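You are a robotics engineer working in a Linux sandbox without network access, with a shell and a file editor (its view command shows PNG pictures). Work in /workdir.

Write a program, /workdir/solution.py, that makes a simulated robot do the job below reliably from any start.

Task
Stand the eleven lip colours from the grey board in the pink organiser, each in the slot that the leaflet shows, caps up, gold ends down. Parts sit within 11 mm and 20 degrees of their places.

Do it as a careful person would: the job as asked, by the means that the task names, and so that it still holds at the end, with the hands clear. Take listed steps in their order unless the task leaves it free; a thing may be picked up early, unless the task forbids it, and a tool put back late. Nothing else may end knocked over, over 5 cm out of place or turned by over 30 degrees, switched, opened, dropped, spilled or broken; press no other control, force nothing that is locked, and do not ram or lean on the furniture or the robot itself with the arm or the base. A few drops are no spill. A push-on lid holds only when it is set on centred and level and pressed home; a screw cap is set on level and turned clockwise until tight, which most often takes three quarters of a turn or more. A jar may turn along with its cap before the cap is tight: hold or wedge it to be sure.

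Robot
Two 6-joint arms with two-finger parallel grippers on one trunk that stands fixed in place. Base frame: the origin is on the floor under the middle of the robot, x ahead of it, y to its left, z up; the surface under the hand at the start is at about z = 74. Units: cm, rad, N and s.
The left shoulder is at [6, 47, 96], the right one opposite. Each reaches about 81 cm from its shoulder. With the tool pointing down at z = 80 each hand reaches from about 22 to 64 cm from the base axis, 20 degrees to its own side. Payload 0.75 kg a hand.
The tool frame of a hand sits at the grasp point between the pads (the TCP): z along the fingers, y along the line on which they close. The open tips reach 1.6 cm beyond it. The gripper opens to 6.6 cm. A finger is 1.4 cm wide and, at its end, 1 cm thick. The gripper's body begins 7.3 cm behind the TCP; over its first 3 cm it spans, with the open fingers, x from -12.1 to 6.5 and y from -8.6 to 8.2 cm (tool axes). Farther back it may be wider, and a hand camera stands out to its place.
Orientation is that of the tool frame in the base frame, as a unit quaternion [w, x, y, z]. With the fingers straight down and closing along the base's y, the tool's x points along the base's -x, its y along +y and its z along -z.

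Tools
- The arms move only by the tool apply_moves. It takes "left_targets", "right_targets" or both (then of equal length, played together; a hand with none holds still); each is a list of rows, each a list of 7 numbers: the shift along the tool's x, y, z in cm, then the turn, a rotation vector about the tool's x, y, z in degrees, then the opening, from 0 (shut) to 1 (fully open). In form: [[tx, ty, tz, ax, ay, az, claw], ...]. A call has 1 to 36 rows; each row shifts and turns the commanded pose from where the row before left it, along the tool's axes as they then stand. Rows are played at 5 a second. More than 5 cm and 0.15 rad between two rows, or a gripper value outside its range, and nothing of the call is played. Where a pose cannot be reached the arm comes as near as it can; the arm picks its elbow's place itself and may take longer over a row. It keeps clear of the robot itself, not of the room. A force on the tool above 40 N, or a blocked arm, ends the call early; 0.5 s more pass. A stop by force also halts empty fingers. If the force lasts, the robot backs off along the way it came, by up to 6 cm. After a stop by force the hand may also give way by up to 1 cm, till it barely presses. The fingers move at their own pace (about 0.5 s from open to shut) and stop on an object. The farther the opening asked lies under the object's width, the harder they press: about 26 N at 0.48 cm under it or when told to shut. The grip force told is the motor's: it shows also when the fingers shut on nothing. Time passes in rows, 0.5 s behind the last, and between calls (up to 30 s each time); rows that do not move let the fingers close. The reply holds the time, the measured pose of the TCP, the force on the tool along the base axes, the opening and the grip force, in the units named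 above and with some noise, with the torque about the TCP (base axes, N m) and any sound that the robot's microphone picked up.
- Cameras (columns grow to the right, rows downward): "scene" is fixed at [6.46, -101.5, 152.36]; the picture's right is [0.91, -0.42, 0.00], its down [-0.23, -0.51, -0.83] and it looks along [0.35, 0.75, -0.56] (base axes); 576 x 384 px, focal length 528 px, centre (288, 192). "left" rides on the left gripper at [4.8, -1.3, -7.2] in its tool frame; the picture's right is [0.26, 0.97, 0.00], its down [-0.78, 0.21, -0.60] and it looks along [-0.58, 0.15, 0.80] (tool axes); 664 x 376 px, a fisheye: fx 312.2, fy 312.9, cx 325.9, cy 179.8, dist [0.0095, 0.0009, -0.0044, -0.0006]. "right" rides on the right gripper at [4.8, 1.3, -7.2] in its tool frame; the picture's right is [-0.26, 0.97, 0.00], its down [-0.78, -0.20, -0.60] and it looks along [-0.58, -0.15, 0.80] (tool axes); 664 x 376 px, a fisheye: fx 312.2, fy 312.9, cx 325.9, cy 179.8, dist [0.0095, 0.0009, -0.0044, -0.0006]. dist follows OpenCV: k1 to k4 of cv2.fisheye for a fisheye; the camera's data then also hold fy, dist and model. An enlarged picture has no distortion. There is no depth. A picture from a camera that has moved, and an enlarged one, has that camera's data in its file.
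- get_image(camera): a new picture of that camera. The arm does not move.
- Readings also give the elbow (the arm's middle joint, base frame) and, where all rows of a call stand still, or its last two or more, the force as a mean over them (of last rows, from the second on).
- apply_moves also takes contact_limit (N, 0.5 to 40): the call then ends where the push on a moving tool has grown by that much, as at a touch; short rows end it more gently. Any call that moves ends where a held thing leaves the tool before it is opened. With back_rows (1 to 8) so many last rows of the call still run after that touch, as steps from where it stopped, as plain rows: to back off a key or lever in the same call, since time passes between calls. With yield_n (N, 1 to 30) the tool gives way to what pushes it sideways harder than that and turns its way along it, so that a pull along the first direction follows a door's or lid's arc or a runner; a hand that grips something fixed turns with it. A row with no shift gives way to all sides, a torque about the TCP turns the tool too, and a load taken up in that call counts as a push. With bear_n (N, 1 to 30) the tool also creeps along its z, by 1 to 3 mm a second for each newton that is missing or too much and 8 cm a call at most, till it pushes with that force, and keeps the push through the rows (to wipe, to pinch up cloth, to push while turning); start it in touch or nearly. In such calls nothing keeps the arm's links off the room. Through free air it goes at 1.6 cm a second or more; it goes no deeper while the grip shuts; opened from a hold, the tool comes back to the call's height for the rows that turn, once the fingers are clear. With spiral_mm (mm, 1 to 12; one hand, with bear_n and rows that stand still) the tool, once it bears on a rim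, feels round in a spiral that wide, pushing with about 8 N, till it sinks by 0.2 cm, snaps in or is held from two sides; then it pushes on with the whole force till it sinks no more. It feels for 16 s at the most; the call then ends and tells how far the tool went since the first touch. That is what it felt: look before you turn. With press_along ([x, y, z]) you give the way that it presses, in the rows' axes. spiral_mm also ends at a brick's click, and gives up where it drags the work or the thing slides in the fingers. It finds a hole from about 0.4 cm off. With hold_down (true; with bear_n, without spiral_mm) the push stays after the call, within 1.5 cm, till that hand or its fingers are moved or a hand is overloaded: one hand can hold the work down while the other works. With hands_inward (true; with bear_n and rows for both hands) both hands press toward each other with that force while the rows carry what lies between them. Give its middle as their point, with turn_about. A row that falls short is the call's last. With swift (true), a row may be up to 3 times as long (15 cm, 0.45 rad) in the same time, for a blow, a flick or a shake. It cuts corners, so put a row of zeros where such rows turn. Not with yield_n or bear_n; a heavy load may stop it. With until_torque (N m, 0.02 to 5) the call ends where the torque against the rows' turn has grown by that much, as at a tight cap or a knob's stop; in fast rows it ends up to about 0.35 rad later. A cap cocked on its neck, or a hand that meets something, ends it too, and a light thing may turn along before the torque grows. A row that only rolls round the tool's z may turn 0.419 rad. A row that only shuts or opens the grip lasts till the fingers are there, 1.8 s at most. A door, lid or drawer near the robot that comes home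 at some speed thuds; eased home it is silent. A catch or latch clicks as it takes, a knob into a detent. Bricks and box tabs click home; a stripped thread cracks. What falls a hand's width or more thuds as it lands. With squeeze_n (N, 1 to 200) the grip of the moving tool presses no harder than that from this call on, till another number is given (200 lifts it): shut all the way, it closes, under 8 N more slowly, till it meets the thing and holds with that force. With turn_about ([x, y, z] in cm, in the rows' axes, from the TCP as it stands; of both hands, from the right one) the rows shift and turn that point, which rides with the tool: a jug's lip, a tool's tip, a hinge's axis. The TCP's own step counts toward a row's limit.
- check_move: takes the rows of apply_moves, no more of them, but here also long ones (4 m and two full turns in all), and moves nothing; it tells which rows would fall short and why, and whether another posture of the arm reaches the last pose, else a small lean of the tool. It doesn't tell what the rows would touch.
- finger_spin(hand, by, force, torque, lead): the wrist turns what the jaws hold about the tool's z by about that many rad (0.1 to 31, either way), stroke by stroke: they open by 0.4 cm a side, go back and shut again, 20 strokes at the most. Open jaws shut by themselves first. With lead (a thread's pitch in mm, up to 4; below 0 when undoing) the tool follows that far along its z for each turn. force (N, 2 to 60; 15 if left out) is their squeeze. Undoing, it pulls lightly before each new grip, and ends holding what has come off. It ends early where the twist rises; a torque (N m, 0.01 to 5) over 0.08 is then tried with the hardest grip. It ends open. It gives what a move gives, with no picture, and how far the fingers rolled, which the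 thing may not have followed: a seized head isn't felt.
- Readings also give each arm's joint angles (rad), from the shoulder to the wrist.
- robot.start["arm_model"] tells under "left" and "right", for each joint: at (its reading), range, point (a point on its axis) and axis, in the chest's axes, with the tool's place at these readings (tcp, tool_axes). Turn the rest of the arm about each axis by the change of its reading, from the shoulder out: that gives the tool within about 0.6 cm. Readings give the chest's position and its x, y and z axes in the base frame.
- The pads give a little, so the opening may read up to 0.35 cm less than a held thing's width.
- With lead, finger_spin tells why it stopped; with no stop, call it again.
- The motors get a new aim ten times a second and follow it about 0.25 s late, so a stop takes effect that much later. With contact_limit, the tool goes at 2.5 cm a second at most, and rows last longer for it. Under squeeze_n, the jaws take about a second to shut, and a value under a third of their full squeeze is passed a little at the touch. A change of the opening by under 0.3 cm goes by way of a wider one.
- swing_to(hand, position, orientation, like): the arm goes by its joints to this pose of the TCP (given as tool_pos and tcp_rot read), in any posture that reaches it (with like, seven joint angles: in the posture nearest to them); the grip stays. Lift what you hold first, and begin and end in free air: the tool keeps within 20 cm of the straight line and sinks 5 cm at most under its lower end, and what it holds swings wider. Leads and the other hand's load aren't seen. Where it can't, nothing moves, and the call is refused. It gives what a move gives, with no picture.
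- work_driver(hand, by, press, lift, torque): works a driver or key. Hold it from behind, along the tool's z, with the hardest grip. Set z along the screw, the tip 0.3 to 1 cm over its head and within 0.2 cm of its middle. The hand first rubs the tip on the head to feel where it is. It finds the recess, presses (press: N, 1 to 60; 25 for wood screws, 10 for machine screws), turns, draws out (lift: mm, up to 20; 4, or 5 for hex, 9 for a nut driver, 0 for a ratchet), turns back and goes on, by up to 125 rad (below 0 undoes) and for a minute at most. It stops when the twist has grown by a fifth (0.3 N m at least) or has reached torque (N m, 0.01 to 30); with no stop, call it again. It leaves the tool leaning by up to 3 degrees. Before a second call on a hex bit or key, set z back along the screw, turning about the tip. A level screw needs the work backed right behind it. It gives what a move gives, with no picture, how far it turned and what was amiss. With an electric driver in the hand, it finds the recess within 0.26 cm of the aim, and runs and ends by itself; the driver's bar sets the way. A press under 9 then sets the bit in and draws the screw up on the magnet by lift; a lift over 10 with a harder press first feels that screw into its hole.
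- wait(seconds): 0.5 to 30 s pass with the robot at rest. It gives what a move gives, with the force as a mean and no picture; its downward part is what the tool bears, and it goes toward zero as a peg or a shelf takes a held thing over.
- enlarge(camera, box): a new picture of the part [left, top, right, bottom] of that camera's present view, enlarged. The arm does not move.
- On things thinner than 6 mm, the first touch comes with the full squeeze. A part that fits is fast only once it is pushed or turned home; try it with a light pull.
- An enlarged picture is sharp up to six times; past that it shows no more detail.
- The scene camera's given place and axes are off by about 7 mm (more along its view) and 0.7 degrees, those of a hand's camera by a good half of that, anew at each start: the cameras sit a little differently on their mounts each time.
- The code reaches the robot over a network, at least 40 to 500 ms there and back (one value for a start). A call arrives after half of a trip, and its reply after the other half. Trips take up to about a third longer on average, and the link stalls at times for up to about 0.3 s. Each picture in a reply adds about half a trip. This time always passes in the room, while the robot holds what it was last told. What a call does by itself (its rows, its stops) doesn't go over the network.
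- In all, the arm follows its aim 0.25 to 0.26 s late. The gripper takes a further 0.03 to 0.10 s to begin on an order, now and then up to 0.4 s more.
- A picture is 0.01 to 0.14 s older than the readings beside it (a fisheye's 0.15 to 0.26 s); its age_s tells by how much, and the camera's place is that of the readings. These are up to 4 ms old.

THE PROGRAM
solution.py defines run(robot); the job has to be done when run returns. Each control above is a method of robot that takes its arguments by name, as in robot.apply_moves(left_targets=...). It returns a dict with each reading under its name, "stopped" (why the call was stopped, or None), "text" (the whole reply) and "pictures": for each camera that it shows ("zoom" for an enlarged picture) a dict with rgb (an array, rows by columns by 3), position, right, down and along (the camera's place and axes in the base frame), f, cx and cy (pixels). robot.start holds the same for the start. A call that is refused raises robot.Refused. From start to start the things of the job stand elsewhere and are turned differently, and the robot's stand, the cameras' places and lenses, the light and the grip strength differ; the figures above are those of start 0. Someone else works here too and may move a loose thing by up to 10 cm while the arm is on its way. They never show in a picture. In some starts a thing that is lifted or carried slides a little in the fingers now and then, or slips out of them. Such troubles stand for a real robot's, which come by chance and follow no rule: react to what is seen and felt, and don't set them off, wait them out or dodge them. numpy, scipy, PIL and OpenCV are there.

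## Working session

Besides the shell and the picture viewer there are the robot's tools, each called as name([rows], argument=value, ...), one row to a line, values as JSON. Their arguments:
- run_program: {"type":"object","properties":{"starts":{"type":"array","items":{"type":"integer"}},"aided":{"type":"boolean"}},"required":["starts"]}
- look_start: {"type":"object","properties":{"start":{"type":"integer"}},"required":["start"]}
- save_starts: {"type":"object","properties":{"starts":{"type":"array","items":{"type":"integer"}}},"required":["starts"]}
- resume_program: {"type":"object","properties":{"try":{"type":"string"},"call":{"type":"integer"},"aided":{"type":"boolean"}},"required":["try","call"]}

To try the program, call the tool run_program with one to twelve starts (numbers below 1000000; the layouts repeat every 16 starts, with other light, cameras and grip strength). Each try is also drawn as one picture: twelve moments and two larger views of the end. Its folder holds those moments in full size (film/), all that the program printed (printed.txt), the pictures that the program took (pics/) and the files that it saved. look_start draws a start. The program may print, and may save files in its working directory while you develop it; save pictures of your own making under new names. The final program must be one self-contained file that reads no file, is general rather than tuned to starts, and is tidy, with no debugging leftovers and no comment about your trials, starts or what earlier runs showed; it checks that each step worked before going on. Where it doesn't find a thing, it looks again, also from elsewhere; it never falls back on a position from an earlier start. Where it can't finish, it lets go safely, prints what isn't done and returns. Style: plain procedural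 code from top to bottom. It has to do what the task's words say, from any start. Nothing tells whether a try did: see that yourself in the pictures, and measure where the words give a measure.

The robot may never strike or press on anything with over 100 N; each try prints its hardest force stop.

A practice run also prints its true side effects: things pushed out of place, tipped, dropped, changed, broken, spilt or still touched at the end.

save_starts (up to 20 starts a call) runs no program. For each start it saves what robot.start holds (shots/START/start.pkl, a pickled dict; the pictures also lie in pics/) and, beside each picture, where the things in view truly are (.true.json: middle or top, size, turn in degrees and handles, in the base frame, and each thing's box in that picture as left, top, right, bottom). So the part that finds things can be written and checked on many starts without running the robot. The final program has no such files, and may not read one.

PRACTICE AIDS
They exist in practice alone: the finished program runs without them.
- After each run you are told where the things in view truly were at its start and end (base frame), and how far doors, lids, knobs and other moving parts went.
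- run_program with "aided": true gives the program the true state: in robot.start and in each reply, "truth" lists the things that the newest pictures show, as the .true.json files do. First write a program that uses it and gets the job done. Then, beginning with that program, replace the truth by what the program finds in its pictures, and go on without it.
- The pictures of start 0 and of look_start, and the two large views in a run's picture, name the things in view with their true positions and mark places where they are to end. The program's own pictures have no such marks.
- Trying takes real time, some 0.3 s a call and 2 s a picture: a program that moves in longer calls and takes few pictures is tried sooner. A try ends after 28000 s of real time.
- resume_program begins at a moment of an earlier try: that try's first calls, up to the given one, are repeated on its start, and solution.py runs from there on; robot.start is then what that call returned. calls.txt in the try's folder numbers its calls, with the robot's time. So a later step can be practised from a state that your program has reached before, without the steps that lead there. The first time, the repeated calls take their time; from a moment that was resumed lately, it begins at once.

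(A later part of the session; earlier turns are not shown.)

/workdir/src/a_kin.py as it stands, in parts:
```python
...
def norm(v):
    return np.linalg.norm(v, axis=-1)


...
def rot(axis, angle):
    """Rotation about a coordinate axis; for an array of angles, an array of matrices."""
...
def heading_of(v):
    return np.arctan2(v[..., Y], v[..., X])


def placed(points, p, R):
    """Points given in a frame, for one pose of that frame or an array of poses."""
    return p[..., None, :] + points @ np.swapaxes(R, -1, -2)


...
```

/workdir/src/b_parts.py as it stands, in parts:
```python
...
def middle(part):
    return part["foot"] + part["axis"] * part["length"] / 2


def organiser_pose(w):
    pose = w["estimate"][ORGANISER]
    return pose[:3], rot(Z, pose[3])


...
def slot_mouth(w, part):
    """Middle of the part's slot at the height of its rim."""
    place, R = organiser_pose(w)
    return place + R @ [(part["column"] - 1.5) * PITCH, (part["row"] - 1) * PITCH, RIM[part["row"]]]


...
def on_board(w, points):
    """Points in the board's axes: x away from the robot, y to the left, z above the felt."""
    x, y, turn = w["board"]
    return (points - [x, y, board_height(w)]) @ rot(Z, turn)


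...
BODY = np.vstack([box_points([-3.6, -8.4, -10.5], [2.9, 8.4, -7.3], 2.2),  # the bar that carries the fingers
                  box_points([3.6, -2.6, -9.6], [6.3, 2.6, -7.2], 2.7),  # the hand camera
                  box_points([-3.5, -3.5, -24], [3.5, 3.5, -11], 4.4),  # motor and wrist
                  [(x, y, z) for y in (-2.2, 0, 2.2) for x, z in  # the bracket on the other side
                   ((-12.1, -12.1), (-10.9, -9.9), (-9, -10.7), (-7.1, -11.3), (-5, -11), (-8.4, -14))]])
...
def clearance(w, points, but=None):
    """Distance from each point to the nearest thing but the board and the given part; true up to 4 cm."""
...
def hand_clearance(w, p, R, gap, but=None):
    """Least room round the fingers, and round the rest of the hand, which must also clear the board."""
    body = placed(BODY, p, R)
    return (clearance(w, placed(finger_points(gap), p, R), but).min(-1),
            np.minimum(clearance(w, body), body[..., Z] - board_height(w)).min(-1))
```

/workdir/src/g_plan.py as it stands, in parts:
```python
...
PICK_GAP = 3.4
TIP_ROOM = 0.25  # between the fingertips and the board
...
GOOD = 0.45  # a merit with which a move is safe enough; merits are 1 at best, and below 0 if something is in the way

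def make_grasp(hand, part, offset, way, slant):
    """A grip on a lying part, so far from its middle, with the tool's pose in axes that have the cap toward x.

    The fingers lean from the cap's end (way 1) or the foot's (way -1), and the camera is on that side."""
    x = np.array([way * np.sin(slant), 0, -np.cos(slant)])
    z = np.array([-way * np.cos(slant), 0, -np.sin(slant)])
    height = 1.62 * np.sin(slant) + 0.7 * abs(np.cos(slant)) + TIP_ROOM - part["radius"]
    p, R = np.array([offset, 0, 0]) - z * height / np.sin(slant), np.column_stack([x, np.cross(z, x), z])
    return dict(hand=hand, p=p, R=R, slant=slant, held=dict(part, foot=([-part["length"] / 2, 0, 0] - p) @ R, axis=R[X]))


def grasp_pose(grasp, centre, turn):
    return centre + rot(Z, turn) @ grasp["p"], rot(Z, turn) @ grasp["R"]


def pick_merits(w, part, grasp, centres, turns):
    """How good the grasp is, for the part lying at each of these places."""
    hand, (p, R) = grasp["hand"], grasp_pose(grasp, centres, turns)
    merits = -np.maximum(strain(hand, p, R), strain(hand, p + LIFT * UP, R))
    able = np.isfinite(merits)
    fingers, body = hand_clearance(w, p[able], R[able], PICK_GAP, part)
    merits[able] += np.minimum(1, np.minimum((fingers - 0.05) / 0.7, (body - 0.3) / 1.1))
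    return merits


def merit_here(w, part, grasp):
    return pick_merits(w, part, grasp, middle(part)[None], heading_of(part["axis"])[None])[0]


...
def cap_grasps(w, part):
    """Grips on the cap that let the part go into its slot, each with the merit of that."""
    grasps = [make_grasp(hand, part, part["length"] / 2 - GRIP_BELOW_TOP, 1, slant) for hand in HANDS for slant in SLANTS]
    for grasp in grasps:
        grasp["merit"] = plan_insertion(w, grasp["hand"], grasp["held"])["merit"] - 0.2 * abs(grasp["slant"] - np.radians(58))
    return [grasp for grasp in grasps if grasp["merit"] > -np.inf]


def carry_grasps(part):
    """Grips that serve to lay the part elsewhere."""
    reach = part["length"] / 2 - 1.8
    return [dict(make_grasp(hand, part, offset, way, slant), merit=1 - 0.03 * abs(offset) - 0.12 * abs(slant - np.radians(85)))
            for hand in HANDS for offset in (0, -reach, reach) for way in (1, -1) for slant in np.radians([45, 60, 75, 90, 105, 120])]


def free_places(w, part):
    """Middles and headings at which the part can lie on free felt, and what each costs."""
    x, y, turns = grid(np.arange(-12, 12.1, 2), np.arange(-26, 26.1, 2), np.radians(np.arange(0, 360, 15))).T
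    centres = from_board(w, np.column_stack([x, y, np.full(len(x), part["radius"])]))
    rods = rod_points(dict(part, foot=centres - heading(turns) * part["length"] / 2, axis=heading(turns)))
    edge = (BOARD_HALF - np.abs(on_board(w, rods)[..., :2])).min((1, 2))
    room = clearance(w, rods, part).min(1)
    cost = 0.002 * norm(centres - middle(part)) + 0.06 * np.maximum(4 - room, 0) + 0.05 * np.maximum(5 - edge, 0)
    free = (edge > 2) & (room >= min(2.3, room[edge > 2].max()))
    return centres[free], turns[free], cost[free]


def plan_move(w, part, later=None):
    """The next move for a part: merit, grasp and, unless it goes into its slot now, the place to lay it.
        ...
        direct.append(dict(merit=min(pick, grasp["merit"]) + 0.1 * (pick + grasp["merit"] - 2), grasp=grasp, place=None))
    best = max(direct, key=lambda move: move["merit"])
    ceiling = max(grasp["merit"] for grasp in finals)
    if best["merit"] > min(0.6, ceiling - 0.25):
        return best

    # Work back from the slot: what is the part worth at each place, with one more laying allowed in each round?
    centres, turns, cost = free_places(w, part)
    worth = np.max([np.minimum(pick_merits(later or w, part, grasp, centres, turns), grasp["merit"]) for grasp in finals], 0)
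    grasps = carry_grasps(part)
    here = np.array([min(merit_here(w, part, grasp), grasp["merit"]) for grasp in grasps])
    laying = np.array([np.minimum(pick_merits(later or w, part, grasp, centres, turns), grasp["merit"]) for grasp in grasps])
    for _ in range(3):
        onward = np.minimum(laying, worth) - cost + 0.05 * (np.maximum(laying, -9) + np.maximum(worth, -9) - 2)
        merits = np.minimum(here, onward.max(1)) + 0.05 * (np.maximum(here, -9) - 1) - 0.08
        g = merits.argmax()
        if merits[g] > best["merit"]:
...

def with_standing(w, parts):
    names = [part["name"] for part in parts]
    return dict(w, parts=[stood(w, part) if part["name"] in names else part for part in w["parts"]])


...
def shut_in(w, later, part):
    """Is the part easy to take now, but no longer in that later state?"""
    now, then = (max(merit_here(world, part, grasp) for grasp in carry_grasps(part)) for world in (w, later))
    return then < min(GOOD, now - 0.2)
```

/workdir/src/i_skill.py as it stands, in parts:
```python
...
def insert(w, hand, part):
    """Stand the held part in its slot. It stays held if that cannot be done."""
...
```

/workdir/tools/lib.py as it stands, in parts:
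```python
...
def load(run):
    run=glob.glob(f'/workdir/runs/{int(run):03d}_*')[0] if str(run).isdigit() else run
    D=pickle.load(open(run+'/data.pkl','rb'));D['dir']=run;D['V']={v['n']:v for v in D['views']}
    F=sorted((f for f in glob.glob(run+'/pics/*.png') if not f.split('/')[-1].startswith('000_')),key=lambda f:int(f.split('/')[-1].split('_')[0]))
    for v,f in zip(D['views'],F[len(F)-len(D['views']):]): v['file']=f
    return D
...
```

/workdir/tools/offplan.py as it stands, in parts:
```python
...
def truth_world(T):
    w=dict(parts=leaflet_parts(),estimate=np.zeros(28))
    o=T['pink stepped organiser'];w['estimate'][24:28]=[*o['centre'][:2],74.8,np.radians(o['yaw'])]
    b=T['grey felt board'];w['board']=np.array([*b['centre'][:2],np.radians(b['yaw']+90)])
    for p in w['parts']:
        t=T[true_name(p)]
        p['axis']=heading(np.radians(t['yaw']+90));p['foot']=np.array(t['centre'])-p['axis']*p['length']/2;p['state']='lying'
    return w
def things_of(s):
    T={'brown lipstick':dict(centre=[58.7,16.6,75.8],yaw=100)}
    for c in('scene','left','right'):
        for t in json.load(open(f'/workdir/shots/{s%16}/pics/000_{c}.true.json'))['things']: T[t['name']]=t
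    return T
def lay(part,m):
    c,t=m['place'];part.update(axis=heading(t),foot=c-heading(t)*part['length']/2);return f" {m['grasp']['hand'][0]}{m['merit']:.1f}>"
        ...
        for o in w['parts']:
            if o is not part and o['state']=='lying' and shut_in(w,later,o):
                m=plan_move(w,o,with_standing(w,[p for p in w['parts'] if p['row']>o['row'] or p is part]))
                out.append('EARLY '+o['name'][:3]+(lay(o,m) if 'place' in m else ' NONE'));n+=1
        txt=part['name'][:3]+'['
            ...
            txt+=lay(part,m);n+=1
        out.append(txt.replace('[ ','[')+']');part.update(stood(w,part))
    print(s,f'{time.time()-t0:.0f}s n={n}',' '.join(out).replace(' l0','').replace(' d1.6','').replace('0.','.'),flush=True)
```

```bash
cd /workdir && cat > /tmp/p2.py <<'E'
import sys;sys.path.insert(0,'/workdir/tools')
from lib import *
D=load('/workdir/runs/013_start2')
w=D['V'][88]['w'];print([(p['name'][:3],p['state'][0]) for p in w['parts']],w['board'])
part=[p for p in w['parts'] if p['name']=='pink tint'][0]
later=with_standing(w,[p for p in w['parts'] if p['row']==2])
print('finals',[(g['hand'][0],round(np.degrees(g['slant'])),round(g['merit'],2)) for g in cap_grasps(later,part)])
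gs=carry_grasps(part);c,t,cost=free_places(w,part)
for g in sorted(gs,key=lambda g:-merit_here(w,part,g))[:4]:
    p,R=grasp_pose(g,middle(part),heading_of(part['axis']));B=placed(BODY,p,R)
    for ww in (w,later):
        cl=clearance(ww,B);print(g['hand'],np.degrees(g['slant']),merit_here(ww,part,g),BODY[cl.argmin()],B[cl.argmin()],cl.min())
    l=pick_merits(later,part,g,c,t);print(l.max(),(l>0.3).sum())
m=plan_move(w,part,later);print(m['merit'],m['place'])
E
python /tmp/p2.py; grep -n "plan_move pink" runs/013_start2/log.txt
```

```text
[('red', 'l'), ('yel', 'l'), ('pur', 'l'), ('gre', 's'), ('blu', 'l'), ('ora', 'l'), ('pin', 'l'), ('tea', 'l'), ('bla', 'l'), ('whi', 'l'), ('bro', 'l')] [49.5  -9.5  -0.02]
finals [('r', 45, np.float64(0.57)), ('r', 55, np.float64(0.61)), ('r', 65, np.float64(0.77)), ('r', 75, np.float64(0.46)), ('l', 45, np.float64(0.47)), ('l', 55, np.float64(0.51)), ('l', 65, np.float64(0.43)), ('l', 75, np.float64(0.18))]
left 59.99999999999999 0.6236312911481436 [ 2.9 -8.4 -7.3] [47.51 -5.11 81.66] 1.0690525553447516
left 59.99999999999999 -0.43221880536846835 [  2.9  -8.4 -10.5] [45.92 -5.   84.43] -0.09238255082352165
1.0 13
left 119.99999999999999 0.3054494729663307 [-3.6  8.4 -7.3] [46.91 -5.06 81.31] 0.7190525553447573
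left 119.99999999999999 -0.5978219708209815 [ -3.6   8.4 -10.5] [45.31 -4.95 84.08] -0.2745460328212862
1.0 10
left 45.0 -0.25205204676406545 [ 2.9 -8.4 -7.3] [48.7  -5.19 79.78] 0.04725368832674359
left 45.0 -0.25205204676406545 [ 2.9 -8.4 -7.3] [48.7  -5.19 79.78] 0.04725368832674359
1.0 9
left 45.0 -1.003760433489865 [ 2.9 -8.4 -7.3] [46.11 -5.01 79.78] -0.8041364768388517
left 45.0 -1.003760433489865 [ 2.9 -8.4 -7.3] [46.11 -5.01 79.78] -0.8041364768388517
1.0 19
-0.7800579908561375 (array([55.64, -1.61, 75.69]), np.float64(4.974188368183839))
89:[88] plan_move pink tint EARLY -0.78 left 60.0 [ 55.64  -1.61 285.  ] 1.9s
208:[203] plan_move pink tint  -0.44 left 45.0 [ 43.71   2.6  345.  ] 3.4s
434:[412] plan_move pink tint  -0.49 left 45.0 [ 41.82   8.64 210.  ] 7.3s
461:[424] plan_move pink tint  -0.5 left 45.0 [ 41.82   8.64 210.  ] 5.9s
```

```bash
cd /workdir && python - <<'E'
s=open('src/g_plan.py').read()
a=s.index("def make_grasp");b=s.index("def grasp_pose")
s=s[:a]+'''def make_grasp(hand, part, offset, way, slant, twist=0.0):
    """A grip on a lying part, so far from its middle, with the tool's pose in axes that have the cap toward x.

    The fingers lean from the cap's end (way 1) or the foot's (way -1), the camera on that side, twisted about the vertical."""
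    x = rot(Z, twist) @ [way * np.sin(slant), 0, -np.cos(slant)]
    z = rot(Z, twist) @ [-way * np.cos(slant), 0, -np.sin(slant)]
    height = 1.62 * np.sin(slant) + 0.7 * abs(np.cos(slant)) + TIP_ROOM - part["radius"]
    p, R = np.array([offset, 0, 0]) - z * height / np.sin(slant), np.column_stack([x, np.cross(z, x), z])
    held = dict(part, foot=([-part["length"] / 2, 0, 0] - p) @ R, axis=R[X])
    return dict(hand=hand, p=p, R=R, slant=slant, twist=twist, gap=PICK_GAP + 2.5 * abs(twist), held=held)


'''+s[b:]
s=s.replace("hand_clearance(w, p[able], R[able], PICK_GAP, part)","hand_clearance(w, p[able], R[able], grasp[\"gap\"], part)")
a=s.index("def carry_grasps");b=s.index("def free_places")
s=s[:a]+'''def carry_grasps(part, twists=(0,)):
    """Grips that serve to lay the part elsewhere."""
    reach = part["length"] / 2 - 1.8
    return [dict(make_grasp(hand, part, offset, way, slant, twist), merit=1 - 0.03 * abs(offset) - 0.12 * abs(slant - 1.5) - 1.5 * abs(twist))
            for hand in HANDS for offset in (0, -reach, reach) for way in (1, -1)
            for slant in np.radians([45, 60, 75, 90, 105, 120]) for twist in np.radians(twists)]


def takings(w, part):
    """The ways to take a part where it lies, as (merit, grasp), the best first."""
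    ways = [(min(merit_here(w, part, grasp), grasp["merit"]), grasp) for grasp in carry_grasps(part, (0, -20, 20))]
    return sorted(ways, key=lambda way: -way[0])


'''+s[b:]
a=s.index("    worth = np.max(");b=s.index("def with_standing")
s=s[:a]+'''
    def merits_there(world, grasps):
        return np.array([np.clip(pick_merits(world, part, grasp, centres, turns), -9, grasp["merit"]) for grasp in grasps])

    def onward(laying):
        return np.minimum(laying, worth) - cost + 0.05 * (laying + worth - 2)

    here, grasps = zip(*takings(w, part)[:30])
    first, further = merits_there(w, grasps), merits_there(later or w, carry_grasps(part))
    worth = merits_there(later or w, finals).max(0)
    for _ in range(3):
        merits = np.minimum(here, onward(first).max(1)) + 0.05 * (np.maximum(here, -9) - 1) - 0.08
        g = merits.argmax()
        if merits[g] > best["merit"]:
            place = onward(first)[g].argmax()
            best = dict(merit=merits[g], grasp=grasps[g], place=(centres[place], turns[place]))
        worth = np.maximum(worth, np.minimum(further, onward(further).max(1, keepdims=True)).max(0) - 0.12)
    return best


'''+s[b:]
s=s.replace('''    now, then = (max(merit_here(world, part, grasp) for grasp in carry_grasps(part)) for world in (w, later))
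    return then < min(GOOD, now - 0.2)''','''    return takings(later, part)[0][0] < min(GOOD, takings(w, part)[0][0] - 0.2)''')
open('src/g_plan.py','w').write(s)
s=open('tools/offplan.py').read()
s=s.replace("""return f" {m['grasp']['hand'][0]}{m['merit']:.1f}>\"""","""return f" {m['grasp']['hand'][0]}{'~'*bool(m['grasp']['twist'])}{m['merit']:.1f}>\"""")
s=s.replace("o['state']=='lying' and shut_in","o['state']=='lying' and norm((middle(o)-slot_mouth(w,part))[:2])<16 and shut_in")
s=s.replace("(lay(o,m) if 'place' in m else ' NONE')","(lay(o,m) if m['merit']>0 else ' NONE')")
s=s.replace("out.append(txt.replace('[ ','[')+']')","out.append(txt.replace('[ ','[')+']' if any(x in txt for x in ('-0','-1','0.0','0.1','0.2','0.3','0.4','~','NONE')) else '')")
s=s.replace("' '.join(out)","' '.join(o for o in out if o)")
open('tools/offplan.py','w').write(s)
E
(timeout 570 python tools/offplan.py 2 13 0 1 3 5 6 7 > /tmp/t1 2>&1 & timeout 570 python tools/offplan.py 4 12 8 9 10 11 14 15 > /tmp/t2 2>&1; wait); cat /tmp/t1 /tmp/t2
```

```text
2 86s n=7 EARLY pin.0> yel[l.4>.7> L.9 s75 b-50] pin[l.1> r.4> R.5 s45 b90 l11 d1.3] ora[L.4 s75 b-82 l11 d1.3]
13 114s n=7 yel[l.3> R.8 s55 b40] pin[l~.1>.3> R.6 s45 b0 l6 d1.3]
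0 64s n=3 bro[L1.0 s55 b-10]
1 71s n=5 
3 131s n=5 pur[L1.0 s55 b-100] bro[l.9> R1.0 s55 b-10]
5 95s n=9 gre[R1.0 s55 b-10] pur[L.9 s55 b-110] ora[l.4>.5> R.6 s45 b0 l6 d1.3] bro[l.6>.6> R.9 s45 b-10]
4 74s n=5 red[R.9 s65 b-100] blu[r.2> L.3 s45 b82 l11 d1.3] ora[L.2 s65 b82 l11 d1.3] pin[l.4> L.6 s45 b8 l6 d1.3]
12 105s n=4 ora[L.4 s55 b8 l11 d1.3] blu[r.2> L.3 s45 b82 l11 d1.3]
8 82s n=4 bro[R.8 s55 b-10]
9 111s n=6 yel[l.4> L.7 s75 b-90] pin[r~.3> r.5> R.6 s45 b0 l6 d1.3]
10 113s n=6 pin[l~.2>.4> R.5 s55 b-82 l11 d1.3] bro[L.3 s65 b100 l11 d1.3]
11 80s n=6 
```

```bash
cd /workdir && cat > /tmp/d.py <<'E'
import sys;sys.path.insert(0,'/workdir/tools')
from offplan import *
for s in range(16):
    T=things_of(s);w=truth_world(T);o=on_board(w,organiser_pose(w)[0]);p=T['pink lip tint']
    print(s,w['board'][:2],round(np.degrees(w['board'][2])),'org',o[:2],round(np.degrees(w['estimate'][27])),'pink',p['centre'][:2],on_board(w,np.array(p['centre']))[:2].round(1))
E
python /tmp/d.py
```

```text
0 [43.3 -8.3] -2 org [10.17  1.16] -164 pink [51.1, 3.5] [ 7.4 12.1]
1 [ 44.2 -12.8] -4 org [-12.28   3.55] 2 pink [52.5, -1.4] [ 7.5 12. ]
2 [49.3 -9.3] -1 org [-4.94  2.01] -42 pink [56.9, 2.6] [ 7.4 12. ]
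3 [43.9  0.5] 0 org [ 9.3 -2.4] 1 pink [51.3, 12.6] [ 7.4 12.1]
4 [49.4 -3.4] -2 org [-7.7   2.63] 133 pink [57.3, 8.3] [ 7.5 12. ]
5 [53.4 -2. ] 2 org [-11.47   1.2 ] 32 pink [60.4, 10.3] [ 7.4 12. ]
6 [ 42.2 -12.8] 3 org [4.2  1.88] -150 pink [49.0, -0.4] [ 7.4 12. ]
7 [51.8 -1.1] -1 org [-3.25 -2.66] -15 pink [59.3, 10.8] [ 7.3 12. ]
8 [ 43.5 -12.5] -3 org [11.79  0.52] -4 pink [51.4, -0.8] [ 7.3 12.1]
9 [ 43.5 -14.7] -3 org [-4.02  2.19] -24 pink [51.5, -3.0] [ 7.4 12.1]
10 [45.9 -8.9] 1 org [ 0.88 -0.92] 87 pink [53.2, 3.2] [ 7.5 12. ]
11 [53.1  1.6] -2 org [-12.42   0.27] -175 pink [61.0, 13.3] [ 7.5 12. ]
12 [43.2 -7.5] 3 org [8.02 0.18] 172 pink [50.0, 4.8] [ 7.4 11.9]
13 [53.1 -9.5] -1 org [-10.13   1.42] -21 pink [60.8, 2.3] [ 7.5 11.9]
14 [47.6 -9.6] -3 org [-8.74  2.45] -112 pink [55.6, 2.0] [ 7.4 12. ]
15 [47.1  3.8] 0 org [-7.5 -2.8] -5 pink [54.5, 15.9] [ 7.4 12.1]
```

```bash
cd /workdir && ls . src tools dev runs && wc -l src/* && cat tools/build.sh && cat src/a_kin.py src/b_parts.py src/c_move.py
```

```text
.:
dev
old
pics
runs
shots
solution.py
src
start0
tools

dev:
hook.py
t_phys.py
t_survey.py

runs:
002_start1
003_start1
004_start8
005_start9
006_start9
007_start9
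008_start1
009_start3
010_start100
010_start101
010_start102
010_start103
010_start104
010_start109
011_start100
011_start101
011_start102
011_start103
011_start109
012_start100
012_start3
013_start12
013_start13
013_start2
013_start20
013_start3
013_start7

src:
a_kin.py
b_parts.py
c_move.py
d_cam.py
e_org.py
f_rod.py
f_scan.py
g_plan.py
i_skill.py
y_start.py

tools:
brief.sh
build.sh
calerr.py
draw.py
final.py
fit1.py
fit2.py
fit3.py
fits.py
fric.py
heldeval.py
jumps.py
lib.py
mont.py
offplan.py
pics.py
pnp.py
probe_base.py
replay_cal.py
  117 src/a_kin.py
  165 src/b_parts.py
  167 src/c_move.py
  129 src/d_cam.py
  224 src/e_org.py
   95 src/f_rod.py
  166 src/f_scan.py
  170 src/g_plan.py
  207 src/i_skill.py
  113 src/y_start.py
 1553 total
#!/bin/bash
# usage: build.sh            -> final program;  build.sh dev [extra.py] -> with logging hooks
cd /workdir
if [ "$1" = dev ]; then cat src/*.py $2 dev/hook.py > solution.py; else cat src/*.py > solution.py; fi
python -c "import ast;ast.parse(open('solution.py').read())" && wc -l solution.py
"""Stand eleven lip colours in the stepped organiser, as its leaflet shows.

Each part is taken by its cap with slanted fingers, turned upright and lowered into its slot. A part that cannot be
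taken like that where it lies is first laid down somewhere better. The arms are calibrated against the organiser's
rims, as their own cameras see them. All that is known of the world is kept in the dict w.
"""
import time

import cv2
import numpy as np
from scipy.spatial.transform import Rotation

# ---------------------------------------------------------------- geometry and kinematics
HANDS = ("right", "left")
SIDE = {"right": 1, "left": -1}
X, Y, Z = 0, 1, 2
UP = np.array([0.0, 0.0, 1.0])
JOINT_LOW = np.array([-3.054, -1.815, 0.035, -3.054, -1.833, -3.054])
JOINT_HIGH = np.array([3.054, 1.222, 3.107, 3.054, 2.199, 3.054])
JOINT_MARGIN = np.array([0.1, 0.045, 0.5, 0.12, 0.2, 0.12])
UPPER_ARM = np.array([5.955, 0.0, 30.0])
FOREARM, HAND_LENGTH = 30.0, 20.0
WRIST_TO_TOOL = np.array([[0.0, 0.0, 1.0], [0.0, 1.0, 0.0], [-1.0, 0.0, 0.0]])
FULL_OPENING = 6.6


def norm(v):
    return np.linalg.norm(v, axis=-1)


def unit(v):
    return v / (norm(v)[..., None] + 1e-12)


def rot(axis, angle):
    """Rotation about a coordinate axis; for an array of angles, an array of matrices."""
    i, j = (axis + 1) % 3, (axis + 2) % 3
    R = np.zeros(np.shape(angle) + (3, 3))
    R[..., axis, axis] = 1
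    R[..., i, i] = R[..., j, j] = np.cos(angle)
    R[..., j, i] = np.sin(angle)
    R[..., i, j] = -np.sin(angle)
    return R


def rot_vec(v):
    return cv2.Rodrigues(np.asarray(v, float))[0]


def vec_of(R):
    return Rotation.from_matrix(R).as_rotvec()


def heading(angle):
    return rot(Z, angle)[..., X]


def heading_of(v):
    return np.arctan2(v[..., Y], v[..., X])


def placed(points, p, R):
    """Points given in a frame, for one pose of that frame or an array of poses."""
    return p[..., None, :] + points @ np.swapaxes(R, -1, -2)


def grid(*axes):
    return np.stack(np.meshgrid(*axes, indexing="ij"), -1).reshape(-1, len(axes))


def shoulder(hand):
    return np.array([6.0, -47.0 * SIDE[hand], 96.0])


def forward(hand, q):
    """Place and axes of the tool at the six joint angles q."""
    s, q = SIDE[hand], np.transpose(q)
    waist = rot(Z, s * q[0])
    forearm = waist @ rot(Y, q[1] + q[2] - np.pi / 2)
    wrist = shoulder(hand) + waist @ rot(Y, q[1]) @ UPPER_ARM + FOREARM * forearm[..., X]
    R = forearm @ rot(X, s * q[3]) @ rot(Y, q[4]) @ rot(X, s * q[5]) @ WRIST_TO_TOOL
    return wrist + HAND_LENGTH * R[..., Z], R


def inverse(hand, p, R):
    """Joint angles (elbow up, wrist not flipped) for a tool pose; beyond the arm's length the elbow is straight."""
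    s = SIDE[hand]
    wrist = p - HAND_LENGTH * R[..., Z] - shoulder(hand)
    a, b = norm(UPPER_ARM), FOREARM
    d = np.clip(norm(wrist), 5, a + b - 1e-3)
    turn, rise = heading_of(wrist), np.arcsin(unit(wrist)[..., Z])
    lift = np.arctan2(UPPER_ARM[Z], UPPER_ARM[X]) - rise - np.arccos((a * a + d * d - b * b) / (2 * a * d))
    pitch = np.arccos((b * b + d * d - a * a) / (2 * b * d)) - rise
    M = rot(Y, -pitch) @ rot(Z, -turn) @ R @ WRIST_TO_TOOL.T
    return np.stack([s * turn, lift, pitch - lift + np.pi / 2, s * np.arctan2(M[..., 1, 0], -M[..., 2, 0]),
                     np.arccos(np.clip(M[..., 0, 0], -1, 1)), s * np.arctan2(M[..., 0, 1], M[..., 0, 2])], -1)


def strain(hand, p, R):
    """What a pose costs the arm: 0 if easy, more if stretched or with a straight wrist, infinite out of range."""
    q = inverse(hand, p, R)
    elbow, bend, rolls = q[..., 2], q[..., 4], np.abs(q[..., [3, 5]])
    inside = np.all((q > JOINT_LOW + JOINT_MARGIN) & (q < JOINT_HIGH - JOINT_MARGIN), -1) & (bend > 0.28)
    cost = np.maximum(0.9 - elbow, 0) + 3 * np.maximum(q[..., 1] - 1.1, 0) + np.maximum(0.5 - bend, 0) + np.maximum(rolls - [2.4, 2.75], 0).sum(-1)
    return np.where(inside, 0.5 * cost, np.inf)


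def robust_fit(miss, x, mean, covariance, noise, tolerance):
    """Values near the mean that make miss(x) small, where misses beyond the tolerance count little; and their covariance."""
    prior = np.linalg.inv(covariance)
    for _ in range(3):
        r = miss(x)
        J = np.column_stack([(miss(x + step) - r) / 1e-4 for step in 1e-4 * np.eye(len(x))])
        weight = 1 / (1 + (r / tolerance) ** 2) / noise ** 2
        information = prior + J.T @ (J * weight[:, None])
        x = x - np.linalg.solve(information, J.T @ (weight * r) + prior @ (x - mean))
    return x, np.linalg.inv(information)


# ---------------------------------------------------------------- the things of the job
PITCH, WALL, SLOT_DEPTH = 2.7, 0.3, 3.0
RIM = (3.4, 4.6, 5.8)  # rim heights of the front, middle and back row
BOARD_HALF, BOARD_THICKNESS = np.array([14.5, 29.0]), 0.8
# length, radius, length of the lower part (coloured body or gold end), where the cap begins, row
KINDS = {"gloss": (10.6, 0.9, 6.9, 7.2, 2), "tint": (8.8, 0.9, 5.47, 5.77, 1), "lipstick": (7.5, 1.02, 2.96, 2.96, 0)}
# The leaflet's steps; each row from left to right, seen from the low front.
LEAFLET = (("gloss", ("red", "yellow", "purple", "green")),
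           ("tint", ("blue", "orange", "pink", "teal")),
           ("lipstick", ("black", "white", None, "brown")))
# w["estimate"] holds, for each arm, the errors of its joints and of its camera's mount, then the organiser's pose.
ARM_ERRORS = {"right": slice(0, 12), "left": slice(12, 24)}
ORGANISER = slice(24, 28)


def leaflet_parts():
    """One record a lip colour: 'foot' is its lower end, 'axis' points from there to the cap."""
    parts = []
    for kind, colours in LEAFLET:
        length, radius, lower, cap, row = KINDS[kind]
        for column, colour in enumerate(colours):
            if colour:
                paint = {"gloss": (colour, "white"), "tint": (colour, "black"), "lipstick": ("gold", colour)}[kind]
                parts.append(dict(name=f"{colour} {kind}", kind=kind, length=length, radius=radius, lower=lower,
                                  cap=cap, paint=paint, row=row, column=column, state="lost", foot=None, axis=None, misses=0))
    return parts


def parts_that_are(w, state):
    return [part for part in w["parts"] if part["state"] == state]


def middle(part):
    return part["foot"] + part["axis"] * part["length"] / 2


def organiser_pose(w):
    pose = w["estimate"][ORGANISER]
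    return pose[:3], rot(Z, pose[3])


def board_height(w):
    return w["estimate"][ORGANISER][Z]


def slot_mouth(w, part):
    """Middle of the part's slot at the height of its rim."""
    place, R = organiser_pose(w)
    return place + R @ [(part["column"] - 1.5) * PITCH, (part["row"] - 1) * PITCH, RIM[part["row"]]]


def stood(w, part):
    """A copy of the part that stands in its slot."""
    return dict(part, state="standing", foot=slot_mouth(w, part) - SLOT_DEPTH * UP, axis=UP)


def carried(held, p, R):
    """A part given in the tool's frame, where it is at this tool pose."""
    return dict(held, state="held", foot=p + R @ held["foot"], axis=R @ held["axis"])


def on_board(w, points):
    """Points in the board's axes: x away from the robot, y to the left, z above the felt."""
    x, y, turn = w["board"]
    return (points - [x, y, board_height(w)]) @ rot(Z, turn)


def from_board(w, points):
    x, y, turn = w["board"]
    return points @ rot(Z, -turn) + [x, y, board_height(w)]


def ground_height(w, point):
    """Height of the board under a point, or of the table if the point is beside the board."""
    return board_height(w) - BOARD_THICKNESS * np.any(np.abs(on_board(w, point)[:2]) > BOARD_HALF + 0.7)


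# ---------------------------------------------------------------- clearance
def box_points(low, high, step):
    points = grid(*[np.linspace(a, b, int(np.ceil((b - a) / step)) + 1) for a, b in zip(low, high)])
    return points[np.any((points == low) | (points == high), axis=1)]


def finger_section(z):
    """Extent of a finger at z in the tool frame: least x, greatest x, thickness."""
    return (np.interp(z, [-7.3, -4.7, 1.6], [-2.9, -3.15, -0.6]),
            np.interp(z, [-7.3, -4.8, -3.5, 1.6], [2.0, 2.5, 1.5, 0.7]),
            np.interp(z, [-4.0, 1.6], [2.7, 0.7]))


def finger_points(gap):
    points = []
    for z in (1.6, 0.8, 0, -0.8, -1.8, -3, -4.5, -6):
        low, high, thick = finger_section(z)
        points += [(x, side * (gap / 2 + y), z) for x in np.linspace(low, high, 3) for y in (0, thick) for side in (1, -1)]
    return np.array(points)


BODY = np.vstack([box_points([-3.6, -8.4, -10.5], [2.9, 8.4, -7.3], 2.2),  # the bar that carries the fingers
                  box_points([3.6, -2.6, -9.6], [6.3, 2.6, -7.2], 2.7),  # the hand camera
                  box_points([-3.5, -3.5, -24], [3.5, 3.5, -11], 4.4),  # motor and wrist
                  [(x, y, z) for y in (-2.2, 0, 2.2) for x, z in  # the bracket on the other side
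                   ((-12.1, -12.1), (-10.9, -9.9), (-9, -10.7), (-7.1, -11.3), (-5, -11), (-8.4, -14))]])


def rod_points(part):
    return part["foot"][..., None, :] + np.linspace(0, part["length"], 9)[:, None] * part["axis"][..., None, :]


def rod_distance(points, part):
    d = points - middle(part)
    along = d @ part["axis"]
    across = np.sqrt(np.maximum((d * d).sum(-1) - along ** 2, 0)) - part["radius"]
    along = np.abs(along) - part["length"] / 2
    return np.minimum(np.maximum(across, along), 0) + np.hypot(np.maximum(across, 0), np.maximum(along, 0))


def organiser_distance(w, points):
    place, R = organiser_pose(w)
    local = (points - place) @ R
    nearest = np.inf
    for row, height in enumerate(RIM):
        d = np.abs(local - [0, (row - 1) * PITCH, 0]) - [2 * PITCH + WALL / 2, (PITCH + WALL) / 2, height]
        nearest = np.minimum(nearest, norm(np.maximum(d, 0)) + np.minimum(d.max(-1), 0))
    return nearest


def room_distance(w, points):
    """Distance to the robot's platform, and to the space kept for the leaflet behind the board and the things beside it."""
    platform = np.maximum(points[:, X] - 17.5, points[:, Z] - 84.3)
    x, y, z = on_board(w, points).T
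    leaflet = np.maximum((BOARD_HALF[X] + 4 + 0.7 * z - x) * 0.82, z - 27)
    left = np.maximum(BOARD_HALF[Y] + 4.5 - y, z - 9 - np.clip(y - BOARD_HALF[Y] - 4.5, 0, 7))
    right = np.maximum(BOARD_HALF[Y] + 5 + y, z - 4)
    return np.min([platform, leaflet, left, right], 0)


def clearance(w, points, but=None):
    """Distance from each point to the nearest thing but the board and the given part; true up to 4 cm."""
    flat = points.reshape(-1, 3)
    nearest = room_distance(w, flat)

    def within(corners, margin):
        index = np.flatnonzero(flat[:, Z] < corners[:, Z].max() + margin)
        for axis in (Y, X):
            value = flat[index, axis]
            index = index[(value > corners[:, axis].min() - margin) & (value < corners[:, axis].max() + margin)]
        return index

    near = within(organiser_pose(w)[0][None], 11)
    nearest[near] = np.minimum(nearest[near], organiser_distance(w, flat[near]))
    for part in w["parts"]:
        if part["state"] in ("lying", "standing") and not (but and part["name"] == but["name"]):
            near = within(rod_points(part), 5)
            nearest[near] = np.minimum(nearest[near], rod_distance(flat[near], part))
    return nearest.reshape(points.shape[:-1])


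def hand_clearance(w, p, R, gap, but=None):
    """Least room round the fingers, and round the rest of the hand, which must also clear the board."""
    body = placed(BODY, p, R)
    return (clearance(w, placed(finger_points(gap), p, R), but).min(-1),
            np.minimum(clearance(w, body), body[..., Z] - board_height(w)).min(-1))


# ---------------------------------------------------------------- moving
# Friction makes each joint rest short of its command, by about this much after a move down and after a move up its range.
FIRST_LAG = np.array([[-0.002, -0.033, -0.017, -0.004, -0.006, -0.004], [0.002, 0.004, 0.0, 0.004, 0.006, 0.004]])
LAG_SPREAD = np.array([0.012, 0.035, 0.025, 0.015, 0.015, 0.015])
PARKED = np.array([0.55, -0.55, 2.05, 0.0, 1.6, 0.0])


def pose_read(reply, hand):
    w, x, y, z = reply[hand + "_tcp_rot"]
    return np.array(reply[hand + "_tool_pos"]), Rotation.from_quat([x, y, z, w]).as_matrix()


def note(w, reply):
    for hand in HANDS:
        w[hand].update(q=inverse(hand, *pose_read(reply, hand)), gap=reply[hand + "_gripper_width"],
                       force=np.array(reply[hand + "_wrist_force"]))
    return reply


def tool_pose(w, hand, q=None):
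    """Where the tool truly is at these joint readings, or at the last ones."""
    return forward(hand, (w[hand]["q"] if q is None else q) + w["estimate"][ARM_ERRORS[hand]][:6])


def joints_for(w, hand, p, R):
    return inverse(hand, p, R) - w["estimate"][ARM_ERRORS[hand]][:6]


def rest(w, hand):
    """Command the pose in which the arm is, so that the command is known again."""
    arm = w[hand]
    p, R = forward(hand, arm["q"])
    x, y, z, s = Rotation.from_matrix(R).as_quat()
    arm["command"] = arm["q"].copy()
    try:
        note(w, w["robot"].swing_to(hand=hand, position=p.tolist(), orientation=[s, x, y, z], like=np.insert(arm["q"], 2, 0).tolist()))
    except w["robot"].Refused:
        note(w, w["robot"].wait(seconds=0.5))


def rows_through(hand, commands, opening, pace):
    """Rows that lead through these joint commands, then stand still while the arm settles."""
    rows = []
    for a, b in zip(commands, commands[1:]):
        if np.any(a != b):
            shares = np.linspace(0, 1, 25)
            p, R = forward(hand, a + shares[:, None] * (b - a))
            needed = np.maximum(norm(np.diff(p, axis=0)) / pace, norm(vec_of(np.swapaxes(R[:-1], 1, 2) @ R[1:])) / 0.135)
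            needed = np.r_[0, np.cumsum(np.maximum(needed, np.abs(b - a).max() / 24 / 0.14))]
            shares = np.interp(np.linspace(0, needed[-1], 2 + int(needed[-1])), needed, shares)
            p, R = forward(hand, a + shares[:, None] * (b - a))
            rows += [[*(R[i].T @ (p[i + 1] - p[i])), *np.degrees(vec_of(R[i].T @ R[i + 1])), opening] for i in range(len(p) - 1)]
    return np.array(rows + 2 * [[0, 0, 0, 0, 0, 0, opening]]).tolist()


def follow(w, hand, path, pace=3.5, free_air=False):
    """Move through joint readings, commanding each joint ahead by its lag. False if the move was stopped."""
    arm = w[hand]
    if free_air:
        arm["lag"] = arm["usual_lag"].copy()
    path = np.vstack([arm["q"], path])
    commands, going = [arm["command"]], np.zeros(6)
    for a, b in zip(path, path[1:]):
        moves = np.abs(b - a) > 2e-4
        lag = np.where(b > a, arm["lag"][1], arm["lag"][0])
        turns_back = moves & (np.sign(b - a) != going) & ((a + lag - commands[-1]) * np.sign(b - a) > 0.004)
        commands.append(np.where(turns_back, a + lag, commands[-1]))
        commands.append(np.clip(np.where(moves, b + lag, commands[-1]), JOINT_LOW + 0.02, JOINT_HIGH - 0.02))
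        going = np.where(moves, np.sign(b - a), going)
    rows = rows_through(hand, commands, arm["opening"], pace)
    for first in range(0, len(rows), 36):
        try:
            reply = note(w, w["robot"].apply_moves(**{hand + "_targets": rows[first:first + 36]}))
        except w["robot"].Refused:
            reply = None
        if not reply or reply["stopped"] or "out of reach" in reply["text"]:
            rest(w, hand)
            return False
    if np.abs(arm["q"] - path[-1]).max() > 0.12:
        rest(w, hand)
        return False
    arm["command"] = commands[-1]
    went = going == [[-1], [1]]
    lag = np.clip(arm["command"] - arm["q"], FIRST_LAG - LAG_SPREAD, FIRST_LAG + LAG_SPREAD)
    if free_air:
        arm["usual_lag"] += 0.4 * (lag - arm["usual_lag"]) * (went & (np.abs(path[-1] - path[-2]) > 0.04))
    arm["lag"] = np.where(went, np.clip(lag, arm["usual_lag"] - LAG_SPREAD / 3, arm["usual_lag"] + LAG_SPREAD / 3), arm["lag"])
    return True


def line(w, hand, start, end):
    """Joint readings along the straight way from one tool pose to another."""
    turn = vec_of(end[1] @ start[1].T)
    shares = np.linspace(0, 1, 2 + int(max(norm(end[0] - start[0]) / 2.5, norm(turn) / 0.1)))[1:, None]
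    return joints_for(w, hand, start[0] + shares * (end[0] - start[0]), Rotation.from_rotvec(shares * turn).as_matrix() @ start[1])


def shift(w, hand, step, pace=2.0):
    p, R = tool_pose(w, hand)
    return follow(w, hand, line(w, hand, (p, R), (p + step, R)), pace)


def nudge(w, hand, point, target):
    """Bring a point of the tool to the target with the arm's first three joints. Gives how far off it comes to rest."""
    q = w[hand]["q"].copy()
    for _ in range(3):
        p, R = tool_pose(w, hand, q + 1e-4 * np.eye(6)[:4] * [1, 1, 1, 0, 0, 0])
        at = p + R @ point
        q[:3] += np.linalg.solve((at[:3] - at[3]).T / 1e-4, target - at[3])
    follow(w, hand, q, 1.0)
    p, R = tool_pose(w, hand)
    return p + R @ point - target


def set_gap(w, hand, gap):
    arm = w[hand]
    arm["opening"] = gap / FULL_OPENING
    note(w, w["robot"].apply_moves(**{hand + "_targets": [[0, 0, 0, 0, 0, 0, arm["opening"]]]}))


def room_round(w, hand, q):
    """Least room round the hand and what it holds, at each of these joint readings."""
    arm = w[hand]
    p, R = tool_pose(w, hand, q)
    points = placed(np.vstack([finger_points(arm["gap"]), BODY]), p, R)
    room = np.minimum(clearance(w, points), points[..., Z] - board_height(w)).min(-1)
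    if arm["held"]:
        points = placed(rod_points(arm["held"]), p, R)
        room = np.minimum(room, np.minimum(clearance(w, points), points[..., Z] - board_height(w)).min(-1) - arm["held"]["radius"])
    return room


def travel(w, hand, goal):
    """Go to joint readings by a way that keeps clear of things: direct, or up and over. False if it did not get there."""
    ends = np.array([w[hand]["q"], goal])
    p, R = tool_pose(w, hand, ends)
    inward = unit((shoulder(hand) - p) * [1, 1, 0])
    best = None
    for rise, arch, draw_in in ((0, 0, 0), (4, 0, 0), (4, 5, 0), (8, 4, 0), (8, 4, 3), (12, 6, 0), (12, 6, 6), (16, 8, 10)):
        raised = joints_for(w, hand, p + rise * UP + draw_in * inward, R)
        between = raised.mean(0)
        between[1] -= arch / 50
        path = np.array([ends[0], raised[0], between, raised[1], ends[1]] if rise else ends)
        if rise and (np.any(raised[:, 2] < 0.45) or np.any(raised[:, 4] < 0.2) or np.abs(raised - ends).max() > 1.2
                     or np.any((raised < JOINT_LOW + 0.05) | (raised > JOINT_HIGH - 0.05))):
            continue
        dense = np.vstack([np.linspace(a, b, 2 + int(np.abs(b - a).max() / 0.04)) for a, b in zip(path, path[1:])])
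        room = room_round(w, hand, dense)
        gone = np.r_[0, np.cumsum(norm(np.diff(dense, axis=0) * [50, 50, 40, 12, 20, 8]))]
        spare = (room - np.minimum(3.0, np.minimum(room[0] + 0.12 * gone, room[-1] + 0.12 * (gone[-1] - gone)) - 0.3)).min()
        if not best or spare > best[0]:
            best = (spare, path)
        if spare >= 0:
            break
    return follow(w, hand, best[1][1:], free_air=True)


def park(w, hand):
    if np.abs(w[hand]["q"] - PARKED).max() > 0.1:
        travel(w, hand, PARKED)


def use(w, hand):
    """Get the other hand out of this one's way."""
    park(w, HANDS[1 - HANDS.index(hand)])
```

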